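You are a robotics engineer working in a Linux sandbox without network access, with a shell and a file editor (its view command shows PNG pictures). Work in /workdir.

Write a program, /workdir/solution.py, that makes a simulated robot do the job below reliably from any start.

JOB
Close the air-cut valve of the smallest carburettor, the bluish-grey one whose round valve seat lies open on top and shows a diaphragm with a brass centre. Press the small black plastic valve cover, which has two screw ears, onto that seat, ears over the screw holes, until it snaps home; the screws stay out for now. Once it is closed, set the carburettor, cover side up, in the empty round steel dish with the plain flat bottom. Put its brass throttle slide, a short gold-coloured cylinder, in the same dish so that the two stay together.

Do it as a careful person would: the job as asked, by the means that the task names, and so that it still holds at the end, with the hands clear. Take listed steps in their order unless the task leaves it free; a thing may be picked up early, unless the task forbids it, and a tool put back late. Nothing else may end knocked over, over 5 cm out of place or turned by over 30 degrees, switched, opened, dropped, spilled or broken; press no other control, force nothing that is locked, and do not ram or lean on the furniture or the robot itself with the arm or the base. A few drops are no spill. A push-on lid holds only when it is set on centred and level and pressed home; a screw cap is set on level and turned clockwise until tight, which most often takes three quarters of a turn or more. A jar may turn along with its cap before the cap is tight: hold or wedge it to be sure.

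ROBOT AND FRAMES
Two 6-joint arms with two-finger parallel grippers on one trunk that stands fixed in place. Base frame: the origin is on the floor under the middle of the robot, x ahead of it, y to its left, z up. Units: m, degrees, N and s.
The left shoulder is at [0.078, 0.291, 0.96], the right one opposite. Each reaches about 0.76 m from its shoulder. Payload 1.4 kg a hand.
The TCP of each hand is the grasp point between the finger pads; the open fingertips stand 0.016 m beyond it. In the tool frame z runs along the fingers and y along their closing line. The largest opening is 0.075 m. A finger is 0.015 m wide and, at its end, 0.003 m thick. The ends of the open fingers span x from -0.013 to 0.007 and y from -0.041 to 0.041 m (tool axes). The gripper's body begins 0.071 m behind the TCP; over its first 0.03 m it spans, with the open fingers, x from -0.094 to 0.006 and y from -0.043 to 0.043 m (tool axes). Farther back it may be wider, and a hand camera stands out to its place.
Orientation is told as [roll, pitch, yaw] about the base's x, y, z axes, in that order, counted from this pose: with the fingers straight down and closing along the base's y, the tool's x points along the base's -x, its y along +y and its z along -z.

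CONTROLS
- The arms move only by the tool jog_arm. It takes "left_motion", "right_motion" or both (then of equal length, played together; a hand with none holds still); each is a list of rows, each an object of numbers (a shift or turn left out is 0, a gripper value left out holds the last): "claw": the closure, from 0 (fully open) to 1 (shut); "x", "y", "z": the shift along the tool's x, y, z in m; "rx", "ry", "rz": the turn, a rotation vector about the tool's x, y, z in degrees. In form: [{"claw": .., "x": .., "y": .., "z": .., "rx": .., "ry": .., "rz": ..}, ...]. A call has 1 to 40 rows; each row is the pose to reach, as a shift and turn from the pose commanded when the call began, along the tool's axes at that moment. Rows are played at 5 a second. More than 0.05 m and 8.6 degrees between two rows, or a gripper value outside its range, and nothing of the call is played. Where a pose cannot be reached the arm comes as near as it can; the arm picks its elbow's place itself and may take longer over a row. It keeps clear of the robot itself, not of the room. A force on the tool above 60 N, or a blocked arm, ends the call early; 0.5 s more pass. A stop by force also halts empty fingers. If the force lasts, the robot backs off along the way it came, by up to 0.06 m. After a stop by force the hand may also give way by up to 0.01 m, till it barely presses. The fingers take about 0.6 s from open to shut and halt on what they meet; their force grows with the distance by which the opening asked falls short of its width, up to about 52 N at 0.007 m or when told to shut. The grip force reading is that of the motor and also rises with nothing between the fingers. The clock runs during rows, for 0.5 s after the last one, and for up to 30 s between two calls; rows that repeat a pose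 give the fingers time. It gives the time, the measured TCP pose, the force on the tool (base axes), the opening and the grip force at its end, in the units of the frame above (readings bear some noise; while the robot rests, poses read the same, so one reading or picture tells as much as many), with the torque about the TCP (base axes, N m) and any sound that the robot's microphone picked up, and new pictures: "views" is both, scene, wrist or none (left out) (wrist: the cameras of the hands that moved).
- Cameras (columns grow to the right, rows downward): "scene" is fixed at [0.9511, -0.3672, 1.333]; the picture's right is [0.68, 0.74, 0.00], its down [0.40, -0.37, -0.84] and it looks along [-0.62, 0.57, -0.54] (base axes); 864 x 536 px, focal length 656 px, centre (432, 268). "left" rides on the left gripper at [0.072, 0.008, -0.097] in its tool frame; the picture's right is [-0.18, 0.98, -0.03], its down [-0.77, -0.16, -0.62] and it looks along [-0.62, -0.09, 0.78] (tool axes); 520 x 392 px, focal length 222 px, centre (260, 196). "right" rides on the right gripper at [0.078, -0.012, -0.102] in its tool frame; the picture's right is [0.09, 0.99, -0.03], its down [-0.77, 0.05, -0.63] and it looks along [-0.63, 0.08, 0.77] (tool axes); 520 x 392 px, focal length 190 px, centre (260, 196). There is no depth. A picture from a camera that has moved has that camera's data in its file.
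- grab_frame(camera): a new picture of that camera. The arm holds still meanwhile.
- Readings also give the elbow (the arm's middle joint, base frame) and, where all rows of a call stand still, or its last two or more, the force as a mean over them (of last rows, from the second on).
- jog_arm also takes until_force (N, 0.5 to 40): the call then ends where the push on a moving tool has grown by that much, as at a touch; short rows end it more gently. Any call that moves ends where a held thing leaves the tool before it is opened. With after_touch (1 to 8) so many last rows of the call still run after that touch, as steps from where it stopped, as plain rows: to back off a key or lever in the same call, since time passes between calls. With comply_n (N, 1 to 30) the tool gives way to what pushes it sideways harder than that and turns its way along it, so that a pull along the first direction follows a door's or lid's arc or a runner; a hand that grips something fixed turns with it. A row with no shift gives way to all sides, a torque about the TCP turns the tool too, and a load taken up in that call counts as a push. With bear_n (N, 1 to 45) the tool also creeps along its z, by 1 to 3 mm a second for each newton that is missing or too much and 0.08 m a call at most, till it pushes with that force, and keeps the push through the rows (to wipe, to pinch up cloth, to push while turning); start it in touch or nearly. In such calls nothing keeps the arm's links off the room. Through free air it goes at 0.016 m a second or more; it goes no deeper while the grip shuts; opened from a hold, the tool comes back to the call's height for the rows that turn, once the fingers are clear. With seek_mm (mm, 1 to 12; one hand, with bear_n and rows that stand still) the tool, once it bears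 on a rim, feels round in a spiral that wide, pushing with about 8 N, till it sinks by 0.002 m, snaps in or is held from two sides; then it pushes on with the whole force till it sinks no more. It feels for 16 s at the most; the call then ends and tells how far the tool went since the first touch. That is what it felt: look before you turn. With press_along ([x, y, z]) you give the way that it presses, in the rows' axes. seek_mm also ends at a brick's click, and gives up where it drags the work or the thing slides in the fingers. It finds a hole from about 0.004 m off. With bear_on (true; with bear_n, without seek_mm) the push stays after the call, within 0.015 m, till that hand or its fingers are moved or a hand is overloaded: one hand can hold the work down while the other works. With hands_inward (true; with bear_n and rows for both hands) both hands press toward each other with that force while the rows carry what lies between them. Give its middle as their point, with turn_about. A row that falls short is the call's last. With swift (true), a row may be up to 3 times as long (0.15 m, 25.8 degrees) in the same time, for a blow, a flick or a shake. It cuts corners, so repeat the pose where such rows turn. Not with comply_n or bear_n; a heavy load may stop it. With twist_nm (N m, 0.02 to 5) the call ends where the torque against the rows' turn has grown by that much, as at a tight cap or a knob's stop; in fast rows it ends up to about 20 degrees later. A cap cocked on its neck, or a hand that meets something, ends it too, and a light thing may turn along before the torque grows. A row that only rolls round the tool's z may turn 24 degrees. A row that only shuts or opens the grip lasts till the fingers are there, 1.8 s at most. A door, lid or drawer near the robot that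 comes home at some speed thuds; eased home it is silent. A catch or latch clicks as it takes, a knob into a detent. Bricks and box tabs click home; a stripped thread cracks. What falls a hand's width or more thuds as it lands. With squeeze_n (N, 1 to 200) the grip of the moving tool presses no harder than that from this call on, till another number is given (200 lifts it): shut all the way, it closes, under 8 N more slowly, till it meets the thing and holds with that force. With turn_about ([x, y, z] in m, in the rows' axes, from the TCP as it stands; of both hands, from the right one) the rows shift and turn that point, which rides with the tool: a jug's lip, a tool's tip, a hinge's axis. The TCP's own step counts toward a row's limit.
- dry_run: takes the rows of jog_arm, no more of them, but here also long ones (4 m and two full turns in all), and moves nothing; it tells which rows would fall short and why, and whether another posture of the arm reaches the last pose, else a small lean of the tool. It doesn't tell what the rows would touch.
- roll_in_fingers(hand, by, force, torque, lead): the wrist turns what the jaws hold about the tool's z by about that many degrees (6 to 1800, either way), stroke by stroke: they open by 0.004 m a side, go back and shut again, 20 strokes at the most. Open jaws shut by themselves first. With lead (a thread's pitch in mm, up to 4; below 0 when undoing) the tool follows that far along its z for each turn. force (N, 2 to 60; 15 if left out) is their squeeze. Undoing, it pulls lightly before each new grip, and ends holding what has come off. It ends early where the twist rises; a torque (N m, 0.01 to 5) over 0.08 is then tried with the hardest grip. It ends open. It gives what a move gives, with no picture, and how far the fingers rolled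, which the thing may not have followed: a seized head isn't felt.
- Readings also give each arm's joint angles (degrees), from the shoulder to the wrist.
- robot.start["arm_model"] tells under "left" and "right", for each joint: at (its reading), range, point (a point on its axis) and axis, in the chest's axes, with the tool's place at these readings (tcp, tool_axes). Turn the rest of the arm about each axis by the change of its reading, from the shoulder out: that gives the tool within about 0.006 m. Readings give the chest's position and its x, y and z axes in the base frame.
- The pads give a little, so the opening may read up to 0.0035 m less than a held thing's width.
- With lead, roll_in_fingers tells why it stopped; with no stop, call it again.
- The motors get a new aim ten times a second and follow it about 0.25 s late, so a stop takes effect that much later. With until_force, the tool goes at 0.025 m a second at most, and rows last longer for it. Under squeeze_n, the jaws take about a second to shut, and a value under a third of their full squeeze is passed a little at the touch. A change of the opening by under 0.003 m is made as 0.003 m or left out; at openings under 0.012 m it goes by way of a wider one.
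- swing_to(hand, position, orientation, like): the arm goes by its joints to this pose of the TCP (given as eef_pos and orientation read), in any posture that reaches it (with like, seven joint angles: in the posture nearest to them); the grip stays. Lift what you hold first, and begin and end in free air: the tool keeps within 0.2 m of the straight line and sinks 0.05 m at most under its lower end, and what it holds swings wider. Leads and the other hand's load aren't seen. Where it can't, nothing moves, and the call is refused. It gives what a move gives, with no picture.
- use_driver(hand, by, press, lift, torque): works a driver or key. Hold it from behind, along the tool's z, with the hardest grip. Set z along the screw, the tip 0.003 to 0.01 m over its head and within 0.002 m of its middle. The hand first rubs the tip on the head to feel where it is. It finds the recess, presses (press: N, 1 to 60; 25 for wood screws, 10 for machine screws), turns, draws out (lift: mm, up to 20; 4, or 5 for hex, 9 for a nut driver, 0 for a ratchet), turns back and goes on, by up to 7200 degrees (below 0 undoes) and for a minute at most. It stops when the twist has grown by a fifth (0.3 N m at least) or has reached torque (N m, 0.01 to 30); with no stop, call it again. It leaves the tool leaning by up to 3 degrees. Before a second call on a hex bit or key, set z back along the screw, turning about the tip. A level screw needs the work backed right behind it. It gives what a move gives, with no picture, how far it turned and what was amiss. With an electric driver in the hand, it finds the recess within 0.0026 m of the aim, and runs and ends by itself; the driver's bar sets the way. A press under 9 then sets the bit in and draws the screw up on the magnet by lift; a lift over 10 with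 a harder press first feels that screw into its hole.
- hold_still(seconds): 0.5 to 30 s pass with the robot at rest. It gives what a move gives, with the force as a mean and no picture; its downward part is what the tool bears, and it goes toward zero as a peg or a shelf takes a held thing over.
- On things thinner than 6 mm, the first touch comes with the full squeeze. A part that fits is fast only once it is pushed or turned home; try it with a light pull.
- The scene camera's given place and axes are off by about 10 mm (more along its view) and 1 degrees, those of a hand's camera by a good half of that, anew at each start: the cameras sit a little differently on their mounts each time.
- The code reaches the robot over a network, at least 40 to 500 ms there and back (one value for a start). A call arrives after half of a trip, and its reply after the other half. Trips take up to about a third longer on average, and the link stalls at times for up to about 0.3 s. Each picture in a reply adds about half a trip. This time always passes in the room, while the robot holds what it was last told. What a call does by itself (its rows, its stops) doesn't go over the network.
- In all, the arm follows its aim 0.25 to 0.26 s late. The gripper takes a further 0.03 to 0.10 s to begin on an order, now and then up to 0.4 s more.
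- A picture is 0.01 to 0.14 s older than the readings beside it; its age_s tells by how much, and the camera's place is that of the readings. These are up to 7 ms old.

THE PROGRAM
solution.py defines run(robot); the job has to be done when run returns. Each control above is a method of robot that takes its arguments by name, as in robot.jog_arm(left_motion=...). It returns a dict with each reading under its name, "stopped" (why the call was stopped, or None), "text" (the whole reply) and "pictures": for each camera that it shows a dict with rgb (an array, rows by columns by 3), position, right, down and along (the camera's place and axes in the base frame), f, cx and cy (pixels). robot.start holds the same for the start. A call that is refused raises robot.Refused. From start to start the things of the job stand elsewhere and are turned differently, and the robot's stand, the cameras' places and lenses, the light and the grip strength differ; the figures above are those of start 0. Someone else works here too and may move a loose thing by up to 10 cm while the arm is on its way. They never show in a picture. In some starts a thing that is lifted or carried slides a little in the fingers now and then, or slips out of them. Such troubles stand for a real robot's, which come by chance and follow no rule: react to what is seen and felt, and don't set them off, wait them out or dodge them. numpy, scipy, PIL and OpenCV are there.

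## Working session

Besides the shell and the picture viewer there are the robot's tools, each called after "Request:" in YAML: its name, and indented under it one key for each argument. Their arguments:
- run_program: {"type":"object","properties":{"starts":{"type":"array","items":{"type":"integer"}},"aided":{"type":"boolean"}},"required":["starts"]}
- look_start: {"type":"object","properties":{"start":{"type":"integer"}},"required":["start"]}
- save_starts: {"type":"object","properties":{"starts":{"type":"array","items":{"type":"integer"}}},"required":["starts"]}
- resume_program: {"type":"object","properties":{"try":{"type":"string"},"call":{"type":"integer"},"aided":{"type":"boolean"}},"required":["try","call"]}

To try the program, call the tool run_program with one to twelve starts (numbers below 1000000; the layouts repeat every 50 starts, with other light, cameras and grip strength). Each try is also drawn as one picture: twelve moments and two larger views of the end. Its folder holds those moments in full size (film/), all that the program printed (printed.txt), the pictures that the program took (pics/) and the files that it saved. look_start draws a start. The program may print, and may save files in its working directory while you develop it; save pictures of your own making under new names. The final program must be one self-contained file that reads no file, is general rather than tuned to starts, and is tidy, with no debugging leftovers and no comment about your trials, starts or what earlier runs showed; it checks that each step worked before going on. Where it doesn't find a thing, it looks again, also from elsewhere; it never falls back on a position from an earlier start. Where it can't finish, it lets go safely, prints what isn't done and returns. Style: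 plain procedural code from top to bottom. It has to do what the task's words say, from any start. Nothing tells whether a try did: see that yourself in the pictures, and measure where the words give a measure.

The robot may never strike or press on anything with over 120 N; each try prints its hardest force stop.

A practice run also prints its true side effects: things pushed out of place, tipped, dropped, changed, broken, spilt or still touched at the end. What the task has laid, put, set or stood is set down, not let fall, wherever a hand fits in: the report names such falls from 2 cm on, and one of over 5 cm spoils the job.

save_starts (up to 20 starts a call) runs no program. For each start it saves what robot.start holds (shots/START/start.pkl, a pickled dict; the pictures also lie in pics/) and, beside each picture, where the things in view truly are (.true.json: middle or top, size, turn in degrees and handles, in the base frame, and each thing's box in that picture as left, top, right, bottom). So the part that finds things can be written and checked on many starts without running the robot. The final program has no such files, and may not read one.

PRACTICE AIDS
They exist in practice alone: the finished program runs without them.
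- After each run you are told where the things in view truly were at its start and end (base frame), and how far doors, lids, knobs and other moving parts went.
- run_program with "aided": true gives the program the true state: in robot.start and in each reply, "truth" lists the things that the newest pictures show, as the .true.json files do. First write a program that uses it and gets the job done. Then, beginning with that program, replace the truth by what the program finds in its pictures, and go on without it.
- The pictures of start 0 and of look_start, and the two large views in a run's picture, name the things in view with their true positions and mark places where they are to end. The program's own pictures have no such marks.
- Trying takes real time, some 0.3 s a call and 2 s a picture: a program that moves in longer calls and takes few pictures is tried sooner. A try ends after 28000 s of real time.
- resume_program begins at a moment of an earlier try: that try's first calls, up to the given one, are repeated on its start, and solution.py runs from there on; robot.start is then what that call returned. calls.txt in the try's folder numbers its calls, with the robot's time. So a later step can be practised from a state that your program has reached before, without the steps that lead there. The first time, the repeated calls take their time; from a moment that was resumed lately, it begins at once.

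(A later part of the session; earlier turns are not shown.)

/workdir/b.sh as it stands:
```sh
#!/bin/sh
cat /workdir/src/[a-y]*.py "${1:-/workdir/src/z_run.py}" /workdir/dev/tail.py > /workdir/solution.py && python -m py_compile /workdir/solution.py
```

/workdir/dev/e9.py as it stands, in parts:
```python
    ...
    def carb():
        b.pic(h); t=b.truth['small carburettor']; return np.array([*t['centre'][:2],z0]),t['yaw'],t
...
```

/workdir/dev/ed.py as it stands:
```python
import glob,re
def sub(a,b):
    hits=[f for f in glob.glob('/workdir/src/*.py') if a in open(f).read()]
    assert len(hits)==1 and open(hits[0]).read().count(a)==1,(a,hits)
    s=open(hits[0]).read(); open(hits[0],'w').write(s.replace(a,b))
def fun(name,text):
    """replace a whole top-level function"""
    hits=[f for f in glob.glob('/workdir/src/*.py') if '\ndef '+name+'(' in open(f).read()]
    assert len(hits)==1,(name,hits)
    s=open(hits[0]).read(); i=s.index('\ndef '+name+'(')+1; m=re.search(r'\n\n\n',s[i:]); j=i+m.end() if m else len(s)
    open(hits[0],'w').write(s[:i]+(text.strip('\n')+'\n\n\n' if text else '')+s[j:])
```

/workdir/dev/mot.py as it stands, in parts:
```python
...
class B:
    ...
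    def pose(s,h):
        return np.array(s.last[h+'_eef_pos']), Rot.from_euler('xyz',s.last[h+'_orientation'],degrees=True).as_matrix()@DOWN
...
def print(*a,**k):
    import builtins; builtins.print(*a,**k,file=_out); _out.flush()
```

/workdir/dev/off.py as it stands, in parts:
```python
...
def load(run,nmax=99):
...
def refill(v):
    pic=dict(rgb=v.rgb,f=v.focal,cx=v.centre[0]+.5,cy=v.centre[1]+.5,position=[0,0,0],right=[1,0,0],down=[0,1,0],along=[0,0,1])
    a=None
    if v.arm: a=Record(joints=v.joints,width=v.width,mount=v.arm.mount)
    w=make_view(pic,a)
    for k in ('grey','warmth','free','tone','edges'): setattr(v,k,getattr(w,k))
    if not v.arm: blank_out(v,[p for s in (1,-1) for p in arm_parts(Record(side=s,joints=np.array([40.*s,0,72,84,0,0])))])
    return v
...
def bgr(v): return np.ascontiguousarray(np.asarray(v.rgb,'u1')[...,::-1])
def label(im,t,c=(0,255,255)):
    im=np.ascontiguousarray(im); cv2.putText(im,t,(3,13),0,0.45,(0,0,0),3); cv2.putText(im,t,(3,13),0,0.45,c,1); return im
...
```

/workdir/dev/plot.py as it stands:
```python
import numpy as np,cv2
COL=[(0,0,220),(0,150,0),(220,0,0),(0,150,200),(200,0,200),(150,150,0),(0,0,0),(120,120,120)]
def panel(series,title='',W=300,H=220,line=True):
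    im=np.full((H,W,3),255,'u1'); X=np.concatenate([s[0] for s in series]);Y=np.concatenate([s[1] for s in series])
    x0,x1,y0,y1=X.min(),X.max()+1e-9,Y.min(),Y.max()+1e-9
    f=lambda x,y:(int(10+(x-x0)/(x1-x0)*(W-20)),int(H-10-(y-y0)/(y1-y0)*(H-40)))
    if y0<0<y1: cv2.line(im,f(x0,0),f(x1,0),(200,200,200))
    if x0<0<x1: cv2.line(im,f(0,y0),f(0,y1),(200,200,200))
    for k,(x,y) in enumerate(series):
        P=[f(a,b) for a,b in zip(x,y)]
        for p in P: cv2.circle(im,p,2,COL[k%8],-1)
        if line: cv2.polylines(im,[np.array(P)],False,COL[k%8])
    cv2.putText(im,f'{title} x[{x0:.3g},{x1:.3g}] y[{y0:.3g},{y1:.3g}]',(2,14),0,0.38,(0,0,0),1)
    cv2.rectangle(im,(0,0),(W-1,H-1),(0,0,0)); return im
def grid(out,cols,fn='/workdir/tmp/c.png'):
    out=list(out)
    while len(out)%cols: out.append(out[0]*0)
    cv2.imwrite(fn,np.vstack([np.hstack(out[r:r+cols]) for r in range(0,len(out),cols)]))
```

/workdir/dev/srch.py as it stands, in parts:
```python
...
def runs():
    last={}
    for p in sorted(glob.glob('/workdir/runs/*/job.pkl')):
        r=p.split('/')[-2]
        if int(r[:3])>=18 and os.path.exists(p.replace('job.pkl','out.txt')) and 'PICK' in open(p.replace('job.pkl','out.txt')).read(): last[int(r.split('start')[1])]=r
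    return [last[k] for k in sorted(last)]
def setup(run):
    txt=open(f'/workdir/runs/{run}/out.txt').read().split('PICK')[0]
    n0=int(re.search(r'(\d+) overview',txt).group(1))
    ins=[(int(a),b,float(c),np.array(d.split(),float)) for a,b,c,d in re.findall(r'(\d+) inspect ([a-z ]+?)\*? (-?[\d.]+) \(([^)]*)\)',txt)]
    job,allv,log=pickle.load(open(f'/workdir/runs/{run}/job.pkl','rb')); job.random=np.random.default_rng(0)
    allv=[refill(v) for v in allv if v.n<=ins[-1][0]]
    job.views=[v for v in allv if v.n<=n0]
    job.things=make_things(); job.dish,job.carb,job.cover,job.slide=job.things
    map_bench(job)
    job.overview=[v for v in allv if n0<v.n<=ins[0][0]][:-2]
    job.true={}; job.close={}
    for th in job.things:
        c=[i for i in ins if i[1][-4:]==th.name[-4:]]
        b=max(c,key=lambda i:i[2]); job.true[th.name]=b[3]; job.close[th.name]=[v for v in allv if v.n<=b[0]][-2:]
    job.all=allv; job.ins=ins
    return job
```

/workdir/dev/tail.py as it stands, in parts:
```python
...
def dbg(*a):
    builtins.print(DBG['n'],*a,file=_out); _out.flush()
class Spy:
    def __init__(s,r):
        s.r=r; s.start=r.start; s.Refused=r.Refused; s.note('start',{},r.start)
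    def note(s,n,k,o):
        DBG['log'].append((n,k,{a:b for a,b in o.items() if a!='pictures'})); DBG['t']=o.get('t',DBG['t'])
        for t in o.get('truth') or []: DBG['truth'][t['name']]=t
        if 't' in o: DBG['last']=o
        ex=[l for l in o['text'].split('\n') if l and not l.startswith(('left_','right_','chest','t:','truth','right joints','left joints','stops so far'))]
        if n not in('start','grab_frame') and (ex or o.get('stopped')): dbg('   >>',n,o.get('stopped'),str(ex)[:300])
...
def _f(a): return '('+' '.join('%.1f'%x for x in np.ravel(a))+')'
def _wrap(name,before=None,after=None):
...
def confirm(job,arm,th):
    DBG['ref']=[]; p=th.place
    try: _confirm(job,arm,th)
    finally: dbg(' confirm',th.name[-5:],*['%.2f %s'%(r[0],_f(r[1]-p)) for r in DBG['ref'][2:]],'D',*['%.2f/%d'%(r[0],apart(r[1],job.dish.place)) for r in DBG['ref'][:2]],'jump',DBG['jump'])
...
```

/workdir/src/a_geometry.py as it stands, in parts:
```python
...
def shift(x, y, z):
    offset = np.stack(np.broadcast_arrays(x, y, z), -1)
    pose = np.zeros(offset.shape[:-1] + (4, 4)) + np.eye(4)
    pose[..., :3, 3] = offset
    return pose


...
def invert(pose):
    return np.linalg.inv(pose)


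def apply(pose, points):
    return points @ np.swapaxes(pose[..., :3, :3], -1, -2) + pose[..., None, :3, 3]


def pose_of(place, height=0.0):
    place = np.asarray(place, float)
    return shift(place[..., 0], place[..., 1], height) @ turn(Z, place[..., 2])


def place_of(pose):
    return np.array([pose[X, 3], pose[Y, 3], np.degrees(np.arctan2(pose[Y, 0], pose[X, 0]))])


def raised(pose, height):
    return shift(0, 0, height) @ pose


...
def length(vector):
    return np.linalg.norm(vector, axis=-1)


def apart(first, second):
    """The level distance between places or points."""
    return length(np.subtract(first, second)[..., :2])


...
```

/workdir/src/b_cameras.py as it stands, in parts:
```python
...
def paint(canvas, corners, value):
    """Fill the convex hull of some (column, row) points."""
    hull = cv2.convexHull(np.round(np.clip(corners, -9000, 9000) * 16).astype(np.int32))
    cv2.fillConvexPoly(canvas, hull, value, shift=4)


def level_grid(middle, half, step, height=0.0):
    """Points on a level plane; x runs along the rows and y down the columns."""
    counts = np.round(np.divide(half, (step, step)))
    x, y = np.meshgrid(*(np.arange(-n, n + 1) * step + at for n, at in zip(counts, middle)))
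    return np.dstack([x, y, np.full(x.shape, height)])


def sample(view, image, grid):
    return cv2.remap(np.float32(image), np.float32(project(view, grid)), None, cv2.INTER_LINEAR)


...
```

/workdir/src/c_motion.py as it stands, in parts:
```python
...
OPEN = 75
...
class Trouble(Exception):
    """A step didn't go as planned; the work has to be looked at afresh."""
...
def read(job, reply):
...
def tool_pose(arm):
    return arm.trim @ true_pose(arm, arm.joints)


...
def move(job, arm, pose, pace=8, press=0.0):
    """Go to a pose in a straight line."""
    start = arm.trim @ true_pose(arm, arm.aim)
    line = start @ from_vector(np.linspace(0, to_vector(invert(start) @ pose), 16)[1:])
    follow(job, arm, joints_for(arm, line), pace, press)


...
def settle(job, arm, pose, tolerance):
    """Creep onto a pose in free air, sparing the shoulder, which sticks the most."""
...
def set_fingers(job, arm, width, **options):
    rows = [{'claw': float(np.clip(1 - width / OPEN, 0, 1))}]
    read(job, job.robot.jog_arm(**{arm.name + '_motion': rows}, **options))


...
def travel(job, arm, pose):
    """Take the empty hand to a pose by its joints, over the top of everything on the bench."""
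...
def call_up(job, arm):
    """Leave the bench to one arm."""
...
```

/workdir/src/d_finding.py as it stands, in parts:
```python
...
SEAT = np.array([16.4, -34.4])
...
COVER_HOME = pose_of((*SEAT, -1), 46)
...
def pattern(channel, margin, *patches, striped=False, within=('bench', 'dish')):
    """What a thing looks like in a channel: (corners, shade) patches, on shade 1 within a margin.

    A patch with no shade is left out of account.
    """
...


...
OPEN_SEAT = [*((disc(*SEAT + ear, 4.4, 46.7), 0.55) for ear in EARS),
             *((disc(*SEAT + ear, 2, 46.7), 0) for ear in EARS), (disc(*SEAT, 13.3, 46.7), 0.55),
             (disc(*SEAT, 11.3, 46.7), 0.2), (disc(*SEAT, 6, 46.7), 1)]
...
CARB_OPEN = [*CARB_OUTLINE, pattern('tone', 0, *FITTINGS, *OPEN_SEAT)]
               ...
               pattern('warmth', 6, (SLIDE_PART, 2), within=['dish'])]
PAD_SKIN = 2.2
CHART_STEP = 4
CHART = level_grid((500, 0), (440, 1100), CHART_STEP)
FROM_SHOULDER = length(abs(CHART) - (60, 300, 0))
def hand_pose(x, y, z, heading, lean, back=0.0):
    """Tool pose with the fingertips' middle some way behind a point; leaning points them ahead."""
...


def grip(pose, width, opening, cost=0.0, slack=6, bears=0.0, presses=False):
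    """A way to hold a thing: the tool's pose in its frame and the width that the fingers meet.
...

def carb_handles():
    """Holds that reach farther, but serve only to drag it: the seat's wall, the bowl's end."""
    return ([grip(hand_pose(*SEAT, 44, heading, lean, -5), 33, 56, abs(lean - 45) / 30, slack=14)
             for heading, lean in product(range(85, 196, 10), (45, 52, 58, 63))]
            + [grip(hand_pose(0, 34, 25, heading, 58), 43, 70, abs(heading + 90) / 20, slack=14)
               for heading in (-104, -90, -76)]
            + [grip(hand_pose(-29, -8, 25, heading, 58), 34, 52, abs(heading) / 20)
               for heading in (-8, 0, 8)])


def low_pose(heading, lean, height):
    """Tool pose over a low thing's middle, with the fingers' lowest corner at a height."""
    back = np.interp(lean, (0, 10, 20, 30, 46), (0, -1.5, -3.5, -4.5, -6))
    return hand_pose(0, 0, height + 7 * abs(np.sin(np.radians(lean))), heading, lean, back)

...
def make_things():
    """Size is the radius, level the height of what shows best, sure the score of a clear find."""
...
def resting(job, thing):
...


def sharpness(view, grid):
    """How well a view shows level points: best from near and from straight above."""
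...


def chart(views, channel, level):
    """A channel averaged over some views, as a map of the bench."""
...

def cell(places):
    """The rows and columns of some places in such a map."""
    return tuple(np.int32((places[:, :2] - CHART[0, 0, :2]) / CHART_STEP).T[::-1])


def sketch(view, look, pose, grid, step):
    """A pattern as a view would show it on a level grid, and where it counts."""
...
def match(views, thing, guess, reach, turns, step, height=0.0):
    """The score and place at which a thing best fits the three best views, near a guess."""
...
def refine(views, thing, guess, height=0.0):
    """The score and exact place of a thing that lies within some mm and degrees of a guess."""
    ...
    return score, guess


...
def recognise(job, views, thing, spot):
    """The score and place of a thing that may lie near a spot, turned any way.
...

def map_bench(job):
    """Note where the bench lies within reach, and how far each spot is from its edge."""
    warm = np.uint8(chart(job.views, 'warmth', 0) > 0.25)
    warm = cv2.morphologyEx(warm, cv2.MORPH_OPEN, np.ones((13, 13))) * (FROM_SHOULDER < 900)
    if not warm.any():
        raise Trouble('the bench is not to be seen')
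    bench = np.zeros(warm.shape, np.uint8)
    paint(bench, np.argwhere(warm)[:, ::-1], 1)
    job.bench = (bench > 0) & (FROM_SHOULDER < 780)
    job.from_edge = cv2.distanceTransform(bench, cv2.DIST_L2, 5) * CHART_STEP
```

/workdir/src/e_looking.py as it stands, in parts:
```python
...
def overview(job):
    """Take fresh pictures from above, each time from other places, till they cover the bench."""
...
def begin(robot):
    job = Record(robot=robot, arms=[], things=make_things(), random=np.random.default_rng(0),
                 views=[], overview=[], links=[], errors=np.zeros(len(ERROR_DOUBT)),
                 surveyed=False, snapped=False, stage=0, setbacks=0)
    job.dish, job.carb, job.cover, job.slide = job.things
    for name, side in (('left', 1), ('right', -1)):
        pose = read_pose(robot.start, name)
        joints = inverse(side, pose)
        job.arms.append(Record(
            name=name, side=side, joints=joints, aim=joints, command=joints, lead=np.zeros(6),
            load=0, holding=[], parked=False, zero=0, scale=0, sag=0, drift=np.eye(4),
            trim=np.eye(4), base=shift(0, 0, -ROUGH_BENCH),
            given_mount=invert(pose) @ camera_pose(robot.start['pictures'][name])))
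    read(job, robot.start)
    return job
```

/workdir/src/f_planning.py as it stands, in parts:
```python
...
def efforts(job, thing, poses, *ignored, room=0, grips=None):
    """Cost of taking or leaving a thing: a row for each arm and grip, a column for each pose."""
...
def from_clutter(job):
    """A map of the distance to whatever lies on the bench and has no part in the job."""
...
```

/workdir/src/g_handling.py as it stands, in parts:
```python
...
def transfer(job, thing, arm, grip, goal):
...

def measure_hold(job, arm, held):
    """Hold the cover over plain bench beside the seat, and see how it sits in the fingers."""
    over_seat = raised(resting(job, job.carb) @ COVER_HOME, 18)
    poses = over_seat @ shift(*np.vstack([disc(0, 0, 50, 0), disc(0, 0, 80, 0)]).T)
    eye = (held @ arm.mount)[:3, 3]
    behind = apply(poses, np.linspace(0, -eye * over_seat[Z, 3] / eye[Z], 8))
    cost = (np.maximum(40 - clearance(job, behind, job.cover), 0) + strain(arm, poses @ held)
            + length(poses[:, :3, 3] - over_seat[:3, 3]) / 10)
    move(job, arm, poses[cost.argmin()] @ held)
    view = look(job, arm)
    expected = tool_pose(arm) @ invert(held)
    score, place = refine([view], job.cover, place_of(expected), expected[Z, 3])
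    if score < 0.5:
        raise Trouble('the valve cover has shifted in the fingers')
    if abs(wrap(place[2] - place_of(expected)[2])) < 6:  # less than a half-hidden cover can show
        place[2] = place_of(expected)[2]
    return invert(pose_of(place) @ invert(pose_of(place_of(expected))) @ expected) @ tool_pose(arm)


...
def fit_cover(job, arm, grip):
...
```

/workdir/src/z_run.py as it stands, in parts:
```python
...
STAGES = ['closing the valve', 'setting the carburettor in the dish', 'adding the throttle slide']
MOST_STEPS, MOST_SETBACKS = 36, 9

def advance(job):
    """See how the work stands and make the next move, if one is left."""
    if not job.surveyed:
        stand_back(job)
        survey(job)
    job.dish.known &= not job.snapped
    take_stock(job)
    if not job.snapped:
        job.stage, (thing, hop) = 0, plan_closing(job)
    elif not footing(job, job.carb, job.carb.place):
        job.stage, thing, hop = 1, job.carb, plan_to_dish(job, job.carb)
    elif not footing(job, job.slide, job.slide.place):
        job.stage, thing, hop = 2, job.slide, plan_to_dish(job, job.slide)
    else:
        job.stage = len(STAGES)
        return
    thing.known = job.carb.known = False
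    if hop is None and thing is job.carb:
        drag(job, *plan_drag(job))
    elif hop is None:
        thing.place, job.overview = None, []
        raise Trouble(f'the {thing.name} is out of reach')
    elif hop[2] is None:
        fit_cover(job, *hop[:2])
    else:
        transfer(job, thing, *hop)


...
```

View /workdir/tmp/a.png

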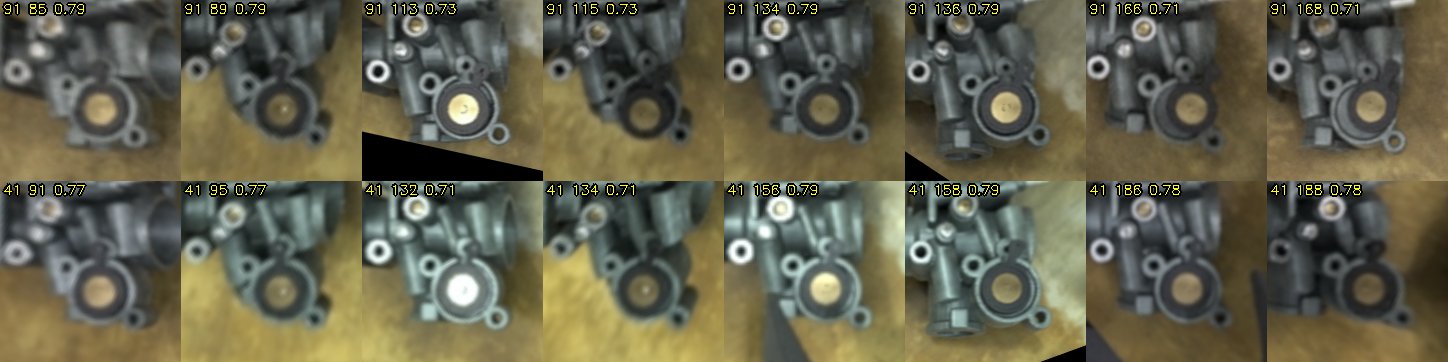

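```bash
cd /workdir && cat > tmp/w3.py <<'EOF'
exec(open('/workdir/dev/srch.py').read())
ims=[]
for p in sorted(glob.glob('/workdir/runs/*/job.pkl')):
    run=p.split('/')[-2]
    if int(run[:3])<int(sys.argv[1]): continue
    t=open(f'/workdir/runs/{run}/out.txt').read().split('in hand')[0]
    if 'PICK ettor' not in t: continue
    n,sc,pl=re.findall(r'(\d+) inspect ettor ([\d.]+) \(([^)]*)\)',t)[-1]
    job,allv,log=pickle.load(open(p,'rb')); v=[v for v in allv if v.n<=int(n)][-2]
    g=apply(pose_of(np.array(pl.split(),float)),level_grid(SEAT+(0,5),24,0.4,46)); ims.append(label(np.uint8(sample(v,bgr(v),g))[::-1],'%s:%s d%d'%(run[1:3],run.split('start')[1],t.count('DRAG'))))
while len(ims)%12: ims.append(ims[0]*0)
cv2.imwrite('/workdir/tmp/a.png',np.vstack([np.hstack(ims[i:i+12]) for i in range(0,len(ims),12)]))
EOF
python tmp/w3.py 22; grep -A1 -h DRAG runs/02*/out.txt | grep PICK | cut -d' ' -f4- | tr '\n' ';'; cat > tmp/w4.py <<'EOF'
exec(open('/workdir/dev/srch.py').read())
def _gs(g):
    z=g.pose[:3,2]; y=g.pose[:3,1]; h=np.degrees(np.arctan2(-y[0],y[1])); return 'w%d h%d l%d'%(g.width,round(h),round(np.degrees(np.arcsin(z[0]*np.cos(np.radians(h))+z[1]*np.sin(np.radians(h))))))
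job=setup('037_start91')
for th in job.things: th.place=job.true[th.name]
H=carb_handles(); T=efforts(job,job.carb,resting(job,job.carb)[None],grips=H)[:,0]
print([(a.name[0],_gs(g),round(c,1)) for (a,g),c in zip(product(job.arms,H),T.tolist()) if np.isfinite(c)])
EOF
python tmp/w4.py
```

```text
left w33 h175 l45;right w33 h-165 l58;left w43 h-104 l58;left w33 h165 l63;left w33 h135 l63;left w33 h115 l63;right w33 h-165 l52;right w33 h-165 l52;left w34 h0 l58;left w43 h-90 l58;[('l', 'w33 h135 l58', 2.1), ('l', 'w33 h135 l63', 1.5), ('l', 'w33 h145 l58', 1.0), ('l', 'w33 h145 l63', 0.5), ('l', 'w33 h155 l58', 3.2), ('l', 'w33 h155 l63', 0.6), ('l', 'w33 h165 l63', 1.2), ('r', 'w33 h155 l63', 1.4), ('r', 'w33 h165 l58', 1.0), ('r', 'w33 h165 l63', 0.5), ('r', 'w33 h175 l52', 3.6), ('r', 'w33 h175 l58', 0.5), ('r', 'w33 h175 l63', 0.3), ('r', 'w33 h-175 l52', 1.2), ('r', 'w33 h-175 l58', 0.3), ('r', 'w33 h-175 l63', 0.3), ('r', 'w33 h-165 l52', 1.2), ('r', 'w33 h-165 l58', 0.3), ('r', 'w33 h-165 l63', 0.3)]
```

View /workdir/tmp/a.png

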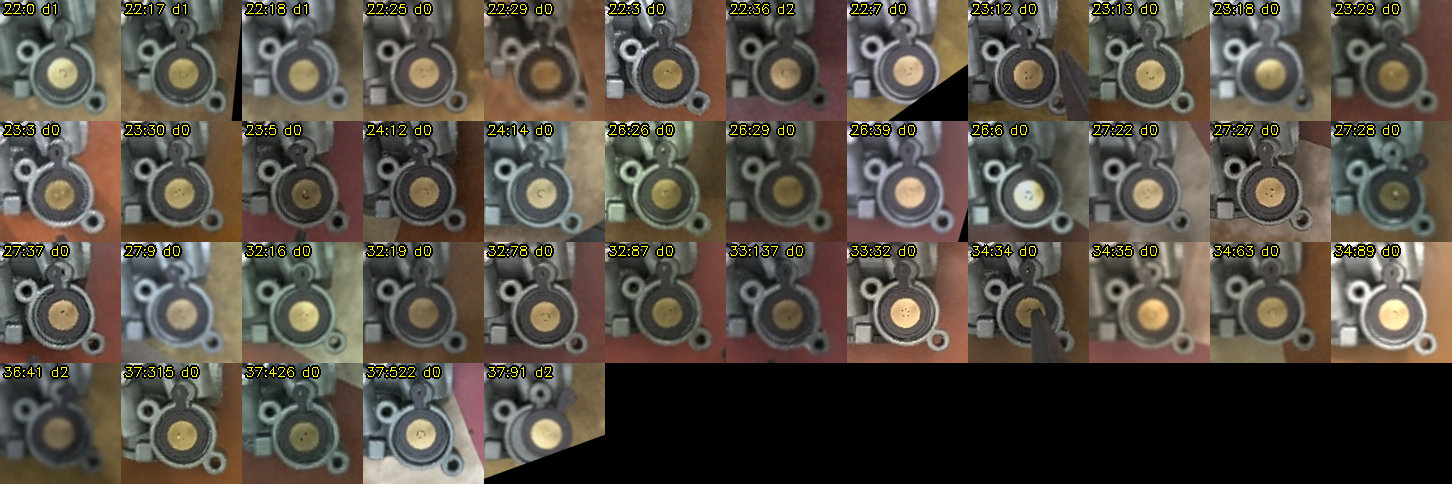

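```bash
cd /workdir && cat > tmp/w5.py <<'EOF'
exec(open('/workdir/dev/srch.py').read())
rows=[]
for run in sys.argv[1:]:
    job=setup(run)
    for th in job.things[:3]: th.place=job.true[th.name]
    t=job.true['throttle slide']
    print(run,t,job.bench[cell(t[None])],job.from_edge[cell(t[None])],recognise(job,job.overview,job.slide,t))
    w=[sharpness(v,level_grid(t,20,7,8.5)).mean() for v in job.overview]; print(np.array(w))
    e=chart(job.overview,'edges',8.5); im=cv2.cvtColor(np.uint8(np.clip(e*500,0,255)),cv2.COLOR_GRAY2BGR); im[~job.bench]//=np.uint8([1,2,2])
    r,c=cell(t[None]); cv2.circle(im,(int(c[0]),int(r[0])),9,(0,0,255)); ims=[im[125:426]]
    for i in np.argsort(w)[::-1][:3]:
        v=job.overview[i]; ims.append(np.uint8(sample(v,bgr(v)*(0.5+0.5*v.free[...,None]),level_grid(t,75,0.5,8.5))))
    rows.append(np.hstack(ims))
cv2.imwrite('/workdir/tmp/a.png',np.vstack(rows))
EOF
python tmp/w5.py 037_start426 032_start4 021_start15; wc -l runs/037_start91/calls.txt; sed -n '160,170p' runs/037_start91/calls.txt | tr '\n' ';'
```

```text
037_start426 [209.  90.  86.] [ True] [32.79] (np.float64(0.30374969091828435), array([214.15,  90.85, 110.31]))
[0.18 0.   0.   0.   0.11 0.1  0.   0.   0.   0.   0.   0.  ]
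032_start4 [ 325. -216.  166.] [ True] [597.56] (np.float64(0.3645913327693488), array([ 324.39, -213.13,  178.95]))
[0.15 0.   0.   0.   0.09 0.   0.   0.   0.05 0.2  0.   0.   0.   0.   0.  ]
021_start15 [583. -98.  87.] [ True] [120.] (np.float64(0.48501703808129926), array([583.95, -99.2 ,  87.14]))
[0.15 0.08 0.   0.   0.25 0.   0.16 0.   0.11]
488 runs/037_start91/calls.txt
160 569.2 s jog_arm;161 571.2 s jog_arm;162 572.4 s jog_arm;163 575.0 s jog_arm;164 578.0 s jog_arm;165 584.0 s jog_arm;166 584.3 s grab_frame;167 592.1 s jog_arm;168 592.4 s grab_frame;169 612.8 s jog_arm;170 613.8 s swing_to;
```

View /workdir/tmp/a.png

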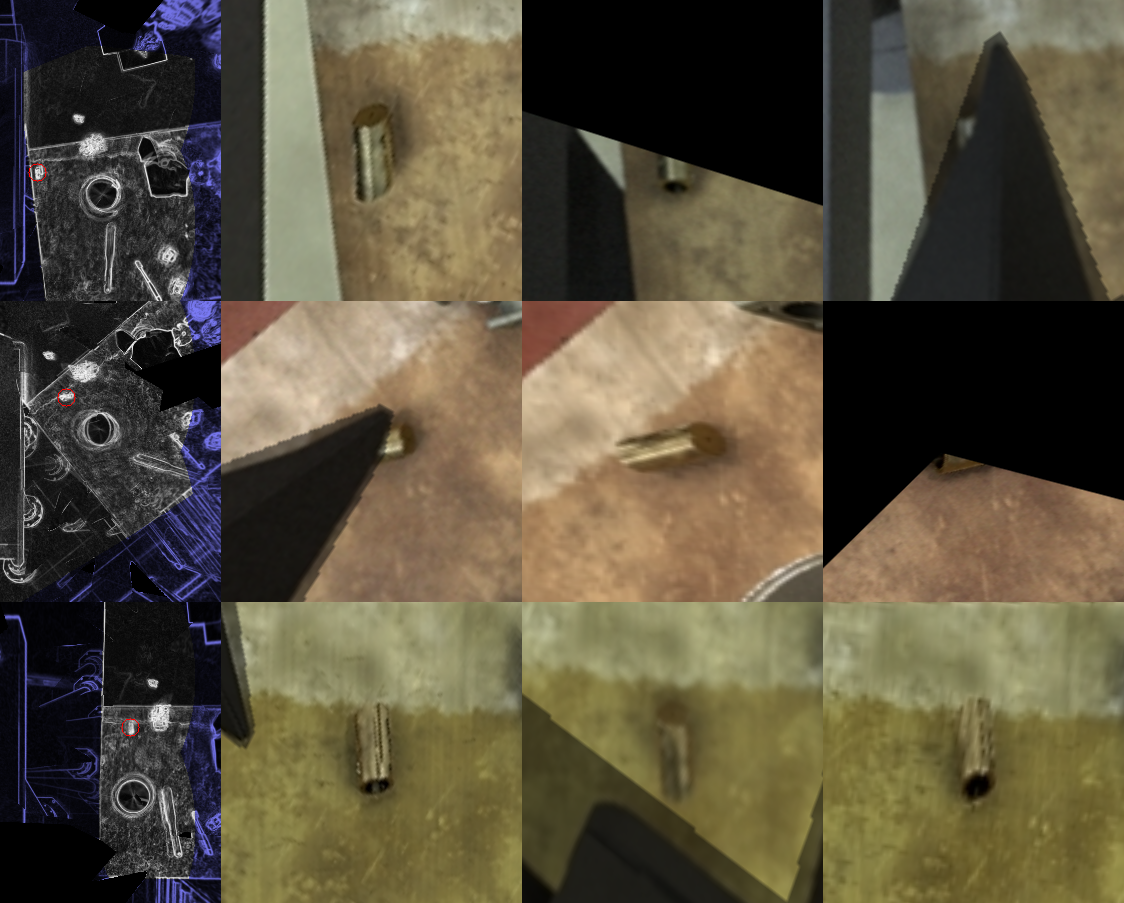

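```bash
cd /workdir && cat > tmp/w6.py <<'EOF'
exec(open('/workdir/dev/srch.py').read())
R={}
for r in runs(): R[int(r.split('start')[1])%50]=r
ims=[]
for k in sorted(R)[int(sys.argv[1])::2]+([99] if sys.argv[1]=='0' else []):
    job=setup(R.get(k,'032_start4'))
    for th in job.things: th.place=job.true[th.name]
    V=job.overview
    for v in V: v.b,v.g,v.r=cv2.split(bgr(v))
    im=np.uint8(np.dstack([chart(V,c,0) for c in 'bgr']))
    free=(job.from_edge>30)&(from_clutter(job)>61)&(FROM_SHOULDER<640)&(CHART[...,0]>220)
    cv2.drawContours(im,cv2.findContours(np.uint8(job.from_edge>0),0,1)[0],-1,(255,0,0),2)
    cv2.drawContours(im,cv2.findContours(np.uint8(free),1,1)[0],-1,(0,255,0),2)
    ims.append((k,label(cv2.resize(im[25:525],None,fx=.5,fy=.5,interpolation=cv2.INTER_AREA),str(k))))
pickle.dump(ims,open('/workdir/tmp/im%s.pkl'%sys.argv[1],'wb'))
EOF
cat > tmp/w7.py <<'EOF'
import pickle,cv2,numpy as np
ims=[i for k,i in sorted(sum((pickle.load(open('/workdir/tmp/im%d.pkl'%i,'rb')) for i in (0,1)),[]),key=lambda a:a[0])]
while len(ims)%14: ims.append(ims[0]*0)
cv2.imwrite('/workdir/tmp/a.png',np.vstack([np.hstack(ims[i:i+14]) for i in range(0,len(ims),14)]))
EOF
(python tmp/w6.py 0 & python tmp/w6.py 1; wait); python tmp/w7.py
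```

```text
(no output)
```

View /workdir/tmp/a.png

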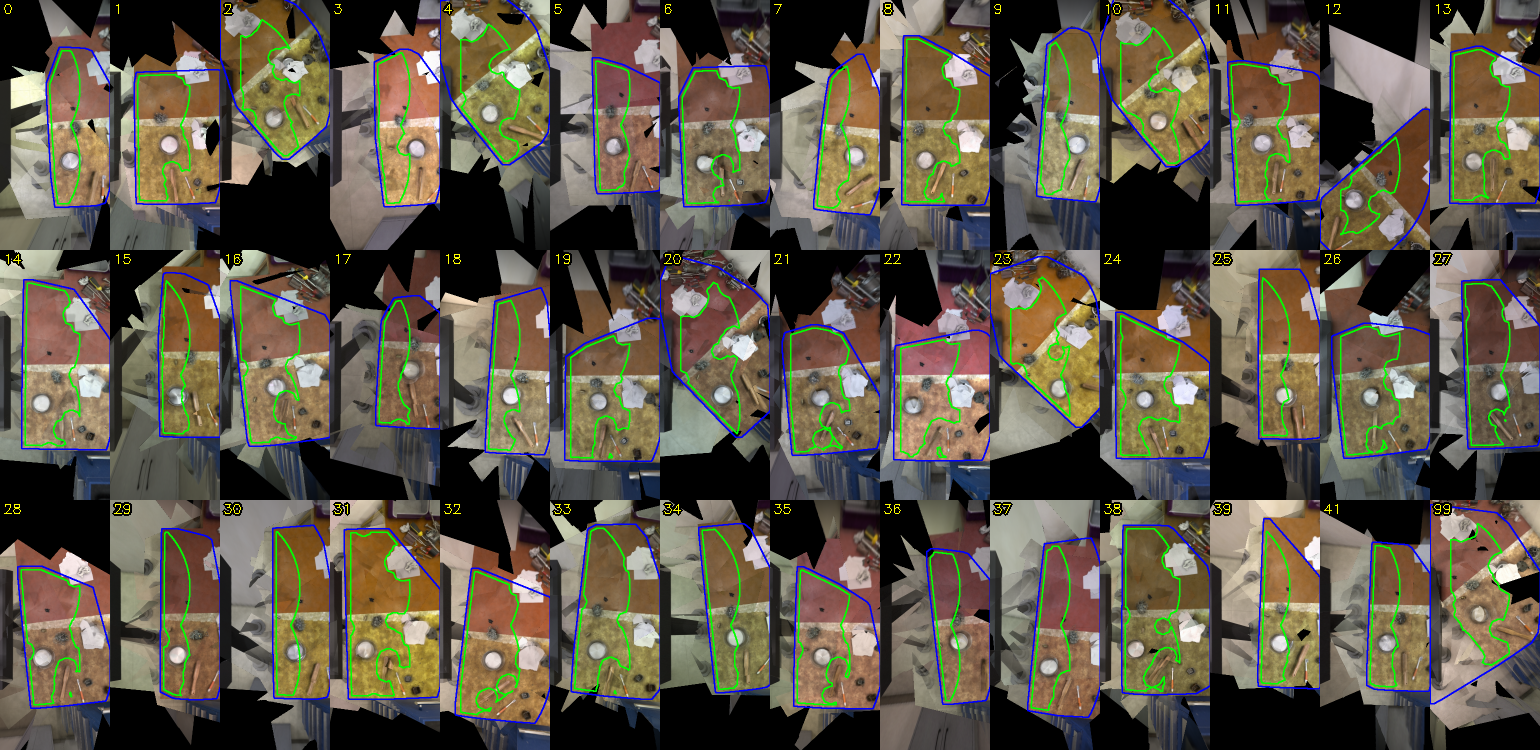

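```bash
cd /workdir && cat > tmp/w8.py <<'EOF'
exec(open('/workdir/dev/srch.py').read())
out=[]
for r in runs()[int(sys.argv[1])::2]:
    job=setup(r)
    L=np.reshape(job.links,(-1,8)); n=len(job.views); L=L[L[:,0]<n]
    P=np.array([v.pose for v in job.views]); land=[]
    for e in (0,1):
        p=P[L[:,e].astype(int)]; ray=np.einsum('nij,nj->ni',p[:,:3,:3],L[:,2+3*e:5+3*e]); land.append(p[:,:2,3]+ray[:,:2]*p[:,2,3:]/-ray[:,2:])
    out.append((r,np.float16(chart(job.views,'warmth',0)),np.float16(chart(job.overview,'warmth',0)),np.float16(chart(job.overview,'edges',0)),job.from_edge>0,land[0][length(land[0]-land[1])<1.5]))
pickle.dump(out,open('/workdir/tmp/wm%s.pkl'%sys.argv[1],'wb'))
EOF
(python tmp/w8.py 0 & python tmp/w8.py 1; wait); cat > tmp/w9.py <<'EOF'
exec(open('/workdir/dev/off.py').read())
D=sum((pickle.load(open('/workdir/tmp/wm%d.pkl'%i,'rb')) for i in (0,1)),[])
rows=[]
for r,w,w2,e,m,l in D:
    w=np.float32(w); near=(FROM_SHOULDER<660)&(CHART[...,0]>200)
    fl=near&(cv2.dilate(np.uint8(m),np.ones((9,9)))==0)&(abs(CHART[...,1])<400)&(CHART[...,0]<520)&(w!=0)
    b=near&m&(abs(CHART[...,1])<400)
    rows.append((r.split('start')[1],np.percentile(w[fl],75) if fl.sum()>200 else -1,np.percentile(w[b],35)))
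print('floor',[(a,round(float(b),2),round(float(c),2)) for a,b,c in sorted(rows,key=lambda r:-r[1])[:12]])
print('bench',[(a,round(float(b),2),round(float(c),2)) for a,b,c in sorted(rows,key=lambda r:r[2])[:12]])
show=['4']+[a for a,b,c in sorted(rows,key=lambda r:-r[1])[:3]]+[a for a,b,c in sorted(rows,key=lambda r:r[2])[:2]]
ims=[]
for s in show:
    r,w,w2,e,m,l=[d for d in D if d[0].endswith('start'+s)][0]
    im=cv2.applyColorMap(np.uint8(np.clip(np.float32(w),0,.4)*637),cv2.COLORMAP_JET); ok=(abs(l[:,0]-500)<430)&(abs(l[:,1])<1090); im[cell(l[ok])]=255; ims.append(label(im,s))
cv2.imwrite('/workdir/tmp/a.png',np.hstack(ims))
EOF
python tmp/w9.py
```

```text
floor [('6', 0.39, 0.34), ('7', 0.18, 0.38), ('522', 0.17, 0.31), ('3', 0.17, 0.4), ('19', 0.17, 0.26), ('10', 0.15, 0.34), ('25', 0.15, 0.38), ('9', 0.15, 0.26), ('18', 0.15, 0.31), ('29', 0.13, 0.39), ('15', 0.13, 0.35), ('11', 0.12, 0.38)]
bench [('4', -1.0, 0.06), ('26', -1.0, 0.24), ('19', 0.17, 0.26), ('9', 0.15, 0.26), ('35', 0.09, 0.28), ('522', 0.17, 0.31), ('18', 0.15, 0.31), ('78', 0.09, 0.32), ('0', 0.12, 0.32), ('22', -1.0, 0.33), ('20', 0.11, 0.33), ('6', 0.39, 0.34)]
```

View /workdir/tmp/a.png

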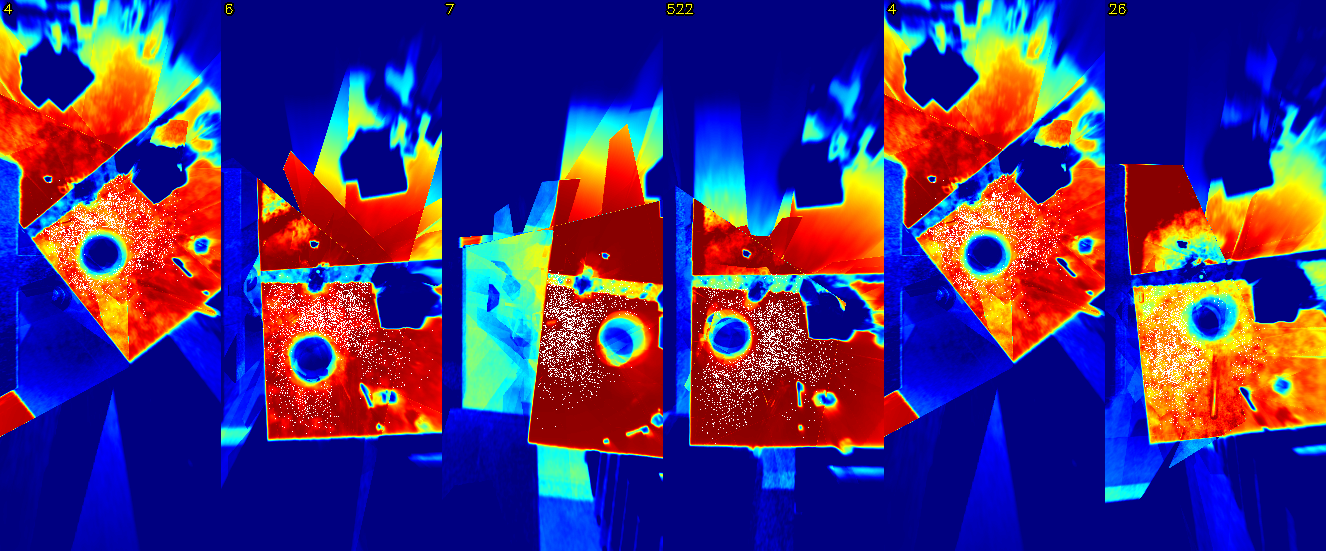

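```bash
cd /workdir && cat > tmp/e2.py <<'EOF'
import sys; sys.path.insert(0,'/workdir/dev')
from ed import *
fun('map_bench','''
def map_bench(job):
    """Note where the bench lies within reach, and how far each spot is from its edge.

    It is the largest patch, narrow gaps aside, that is about as warm as where its marks are.
    """
    warmth = chart(job.views, 'warmth', 0)
    marks = np.vstack([view.marks for view in job.views])
    warm = np.uint8(warmth > 0.75 * np.median(warmth[cell(marks)]))
    warm = cv2.morphologyEx(warm, cv2.MORPH_OPEN, np.ones((13, 13))) * (FROM_SHOULDER < 900)
    if not warm.any():
        raise Trouble('the bench is not to be seen')
    patches = cv2.connectedComponents(cv2.dilate(warm, np.ones((35, 35))))[1][warm > 0]
    bench = np.zeros(warm.shape, np.uint8)
    paint(bench, np.argwhere(warm)[patches == np.bincount(patches).argmax(), ::-1], 1)
    job.bench = (bench > 0) & (FROM_SHOULDER < 780)
    job.from_edge = cv2.distanceTransform(bench, cv2.DIST_L2, 5) * CHART_STEP
''')
fun('cell','''
def cell(places):
    """The rows and columns of some places in such a map."""
    first, last = CHART[0, 0, :2], CHART[-1, -1, :2]
    return tuple(np.int32((np.clip(places[:, :2], first, last) - first) / CHART_STEP).T[::-1])
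''')
fun('carb_handles','''
def carb_handles():
    """Holds that reach farther, but serve only to drag it: the seat's wall, the bowl, the flange.

    From some headings a finger would come to the diaphragm's tab, which is best avoided.
    """
    return ([grip(hand_pose(*SEAT, 44, heading, lean, -5), 33, 56,
                  abs(lean - 45) / 30 + np.interp(heading, (135, 165), (0, 12)), slack=14)
             for heading, lean in product(range(85, 196, 10), (45, 52, 58, 63))]
            + [grip(hand_pose(0, 34, 25, heading, 58), 43, 70, abs(heading + 90) / 20, slack=14)
               for heading in (-104, -90, -76)]
            + [grip(hand_pose(-29, -8, 25, heading, 58), 34, 52, abs(heading) / 20)
               for heading in (-8, 0, 8)])
''')
sub('''PAD_SKIN = 2.2
''','''DIAPHRAGM = Record(size=12, level=46.7, looks=[pattern('tone', 0, *OPEN_SEAT[-2:])])
PAD_SKIN = 2.2
''')
sub('''def measure_hold(job, arm, held):
''','''def diaphragm_offset(job):
    """How far the diaphragm shows off the middle of the open seat, in x and y."""
    seat = place_of(resting(job, job.carb) @ COVER_HOME)
    score, place = match(job.carb.views, DIAPHRAGM, seat, 12, np.zeros(1), 0.4)
    return (place - seat)[:2] * (score > 0.6 and job.carb.looks is CARB_OPEN)


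def reseat_diaphragm(job, arm, grip):
    """Slide a diaphragm that lies on the seat's rim back in, under the shut fingertips."""
    job.nudges += 1
    home = resting(job, job.carb) @ COVER_HOME @ grip.pose
    astray = shift(*diaphragm_offset(job), 0) @ home
    call_up(job, arm)
    set_fingers(job, arm, OPEN)
    travel(job, arm, raised(astray, 60))
    confirm(job, arm, job.carb)
    set_fingers(job, arm, 0, squeeze_n=8)
    move(job, arm, raised(astray, 8))
    settle(job, arm, raised(astray, 8), 0.6)
    move(job, arm, astray, 1.5, press=1)
    move(job, arm, home @ invert(astray) @ tool_pose(arm), 1, press=1.5)
    move(job, arm, raised(home, 60), 4)


def measure_hold(job, arm, held):
''')
sub('''    elif hop[2] is None:
        fit_cover(job, *hop[:2])
    else:
        transfer(job, thing, *hop)
''','''    elif hop[2] is not None:
        transfer(job, thing, *hop)
    elif length(diaphragm_offset(job)) > 2.5 and job.nudges < MOST_NUDGES:
        reseat_diaphragm(job, *hop[:2])
    else:
        fit_cover(job, *hop[:2])
''')
sub("MOST_STEPS, MOST_SETBACKS = 36, 9","MOST_STEPS, MOST_SETBACKS, MOST_NUDGES = 36, 9, 4")
sub("stage=0, setbacks=0)","stage=0, setbacks=0, nudges=0)")
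EOF
python tmp/e2.py; cat >> dev/tail.py <<'EOF'
_wrap('diaphragm_offset',None,lambda r,s,job: dbg('dia',_f(r)))
_wrap('reseat_diaphragm',lambda job,arm,g: dbg('NUDGE',arm.name,_gs(g)) or DBG.update(held=g.pose))
EOF
./b.sh; cat > tmp/w10.py <<'EOF'
exec(open('/workdir/dev/srch.py').read())
o=[]
for p in sorted(glob.glob('/workdir/runs/*/job.pkl')):
    run=p.split('/')[-2]
    if int(run[:3])<23: continue
    t=open(f'/workdir/runs/{run}/out.txt').read().split('in hand')[0]
    n,sc,pl=re.findall(r'(\d+) inspect ettor ([\d.]+) \(([^)]*)\)',t)[-1]
    job,allv,log=pickle.load(open(p,'rb')); V=[refill(v) for v in [v for v in allv if v.n<=int(n)][-2:]]
    c=make_things()[1]; s,pl=refine(V,c,np.array(pl.split(),float)); seat=place_of(pose_of(pl)@COVER_HOME)
    s,q=match(V,DIAPHRAGM,seat,12,np.zeros(1),0.4); o.append((s,apart(q,seat)))
o=np.array(o); print(np.sort(o[:,0])[:6],np.sort(o[:,1])[-8:],o[-1])
EOF
python tmp/w10.py; (python tmp/w6.py 0 & python tmp/w6.py 1; wait); python tmp/w7.py
```

```text
Traceback (most recent call last):
  File "/workdir/tmp/w10.py", line 7, in <module>
    n,sc,pl=re.findall(r'(\d+) inspect ettor ([\d.]+) \(([^)]*)\)',t)[-1]
            ~~~~~~~~~~~~~~~~~~~~~~~~~~~~~~~~~~~~~~~~~~~~~~~~~~~~~~~~~^^^^
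IndexError: list index out of range
```

View /workdir/tmp/a.png

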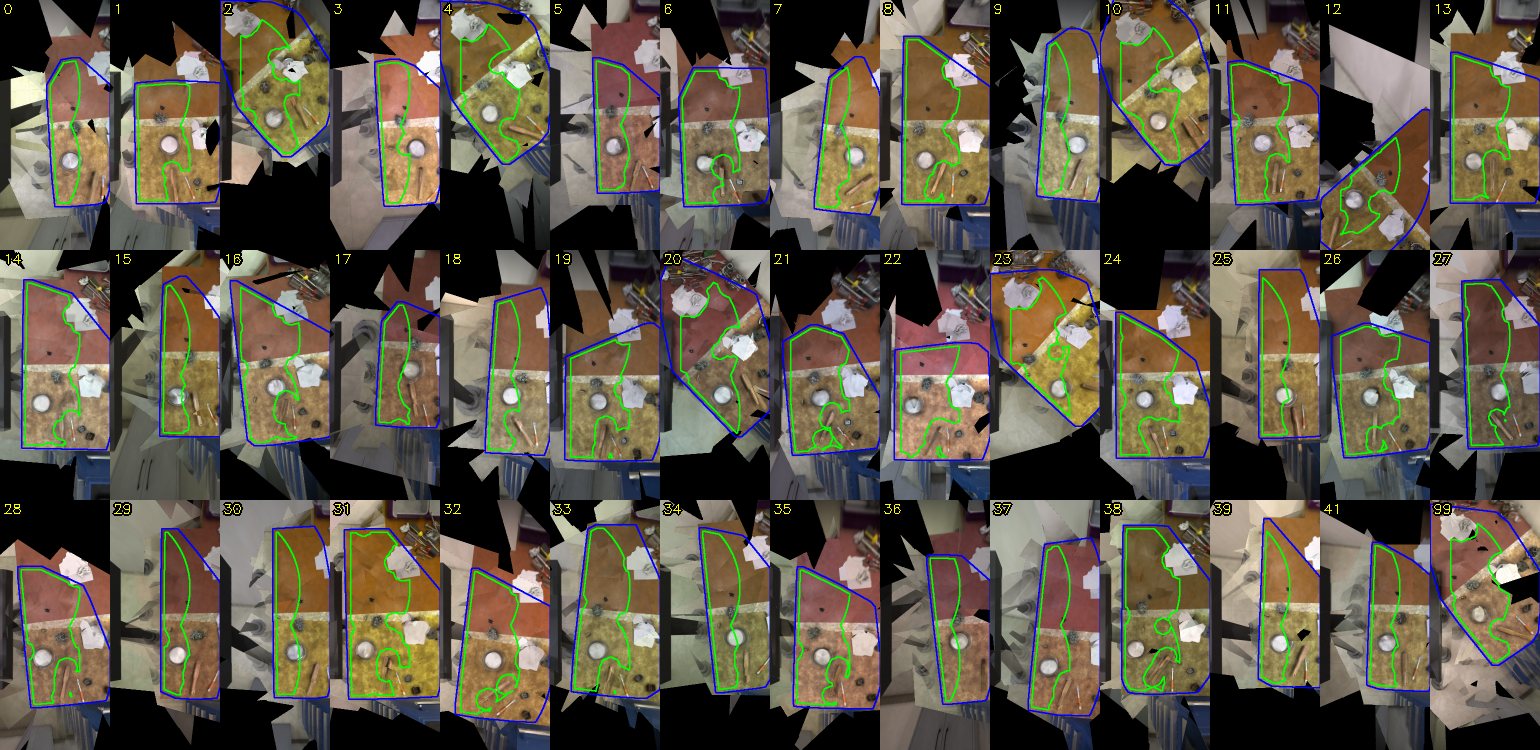

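Request:
resume_program:
  try: "037_start91"
  call: 198

```text
start 91: the program crashed; ended at 684 s after 0 calls; force stops 0; side effects: none; picture: runs/038_start91/film.png
truly, at the start (base frame, m): small carburettor middle [0.709, -0.046, 0.806], turned -167.0 degrees; steel parts dish middle [0.596, 0.149, 0.804], turned -138.0 degrees; brass throttle slide middle [0.491, -0.062, 0.791], turned 79.0 degrees
truly, at the end (base frame, m): small carburettor middle [0.509, 0.302, 0.806], turned -35.0 degrees; steel parts dish middle [0.596, 0.149, 0.804], turned -138.0 degrees; brass throttle slide middle [0.491, -0.062, 0.791], turned 79.0 degrees; valve diaphragm middle [0.509, 0.265, 0.829]; black valve cover middle [0.49, 0.098, 0.787], turned -55.0 degrees; wire brush middle [0.725, 0.35, 0.803], turned -90.0 degrees; small cleaning brush middle [0.829, 0.35, 0.791], turned -71.0 degrees
CRASH 574, in begin
    DBG['job']=_begin(robot); return DBG['job']
               ~~~~~~^^^^^^^
  File "solution.py", line 1104, in begin
    given_mount=invert(pose) @ camera_pose(robot.start['pictures'][name])))
                                           ~~~~~~~~~~~~~~~~~~~~~~~^^^^^^
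KeyError: 'right'

Traceback (most recent call last):
  File "solution.py", line 1582, in run
    job=DBG['job']; job.robot=None
        ~~~^^^^^^^
KeyError: 'job'
```

```bash
cd /workdir && python - <<'EOF'
s=open('/workdir/dev/tail.py').read()
s=s.replace("s.r=r; s.start=r.start; s.Refused=r.Refused; s.note('start',{},r.start)","""s.r=r; s.start=r.start; s.Refused=r.Refused
        if len(s.start['pictures'])<3:
            s.start=r.hold_still(seconds=0.5); s.start['pictures']={c:r.grab_frame(camera=c)['pictures'][c] for c in ('left','right')}
        s.note('start',{},s.start)""")
open('/workdir/dev/tail.py','w').write(s)
EOF
./b.sh; sed -i "s/^    n,sc,pl=re.findall/    if 'inspect ettor' not in t: continue\n    n,sc,pl=re.findall/" tmp/w10.py; python tmp/w10.py
```

```text
[0. 0. 0. 0. 0. 0.] [16.97 16.97 16.97 16.97 16.97 16.97 16.97 16.97] [ 0.   16.97]
```

Request:
resume_program:
  try: "037_start91"
  call: 198

```text
start 91: the program ran to its end; ended at 1484 s after 253 calls; force stops 0; side effects: none; picture: runs/039_start91/film.png
truly, at the start (base frame, m): small carburettor middle [0.709, -0.046, 0.806], turned -167.0 degrees; steel parts dish middle [0.596, 0.149, 0.804], turned -138.0 degrees; brass throttle slide middle [0.491, -0.062, 0.791], turned 79.0 degrees
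truly, at the end (base frame, m): small carburettor middle [0.609, 0.156, 0.82], turned 20.0 degrees; steel parts dish middle [0.596, 0.149, 0.804], turned -138.0 degrees; brass throttle slide middle [0.554, 0.133, 0.806], turned -69.0 degrees
Done
```

```bash
cd /workdir && sed -n '1,/PICK ettor/p' runs/039_start91/out.txt | cut -c1-140; python tmp/w2.py 039_start91
```

```text
57 overview
87 inspect dish 0.68 (591 145 0) moved 1.2
92 inspect ettor 0.70 (505 297 -31) moved 0.3
96 inspect cover 0.91 (483 91 -55) moved 0.1
100 inspect slide 0.67 (486 -66 78) moved 1.2
100 dia (-0.0 -0.0)
100 PICK cover left w24 h-64 l0
104  confirm cover 0.90 (0.0 0.5 0.2) 0.76 (0.1 0.1 -0.2) D 0.53/2 0.70/1 jump (0.2 -0.4 0.3) n303
109  held (-0.1 0.3 -0.1 -0.2 -0.1 0.1) w23.9 bend49
113  in hand 0.69 (-0.3 -0.5 -0.0 0.0 -0.0 -0.0) w23.9
116  confirm ettor 0.68 (-0.0 -0.2 0.1) 0.62 (1.5 -0.6 -3.1) D 0.56/1 0.74/1 jump (0.0 -0.7 0.0) n208
119    >> jog_arm None ['heard: snap']
119   press 1.5 (-1.0 -0.4 -0.9 -0.1 0.2 -0.3) bend58 True
120   press 4 (-1.0 -0.7 -1.2 -0.2 0.1 -0.3) bend58 True
121  let_go w23.9 
128 inspect dish 0.67 (592 144 0) moved 0.8
132 inspect ettor* 0.78 (506 298 -34) moved 1.4
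132 PICK ettor left w34 h0 l37
```

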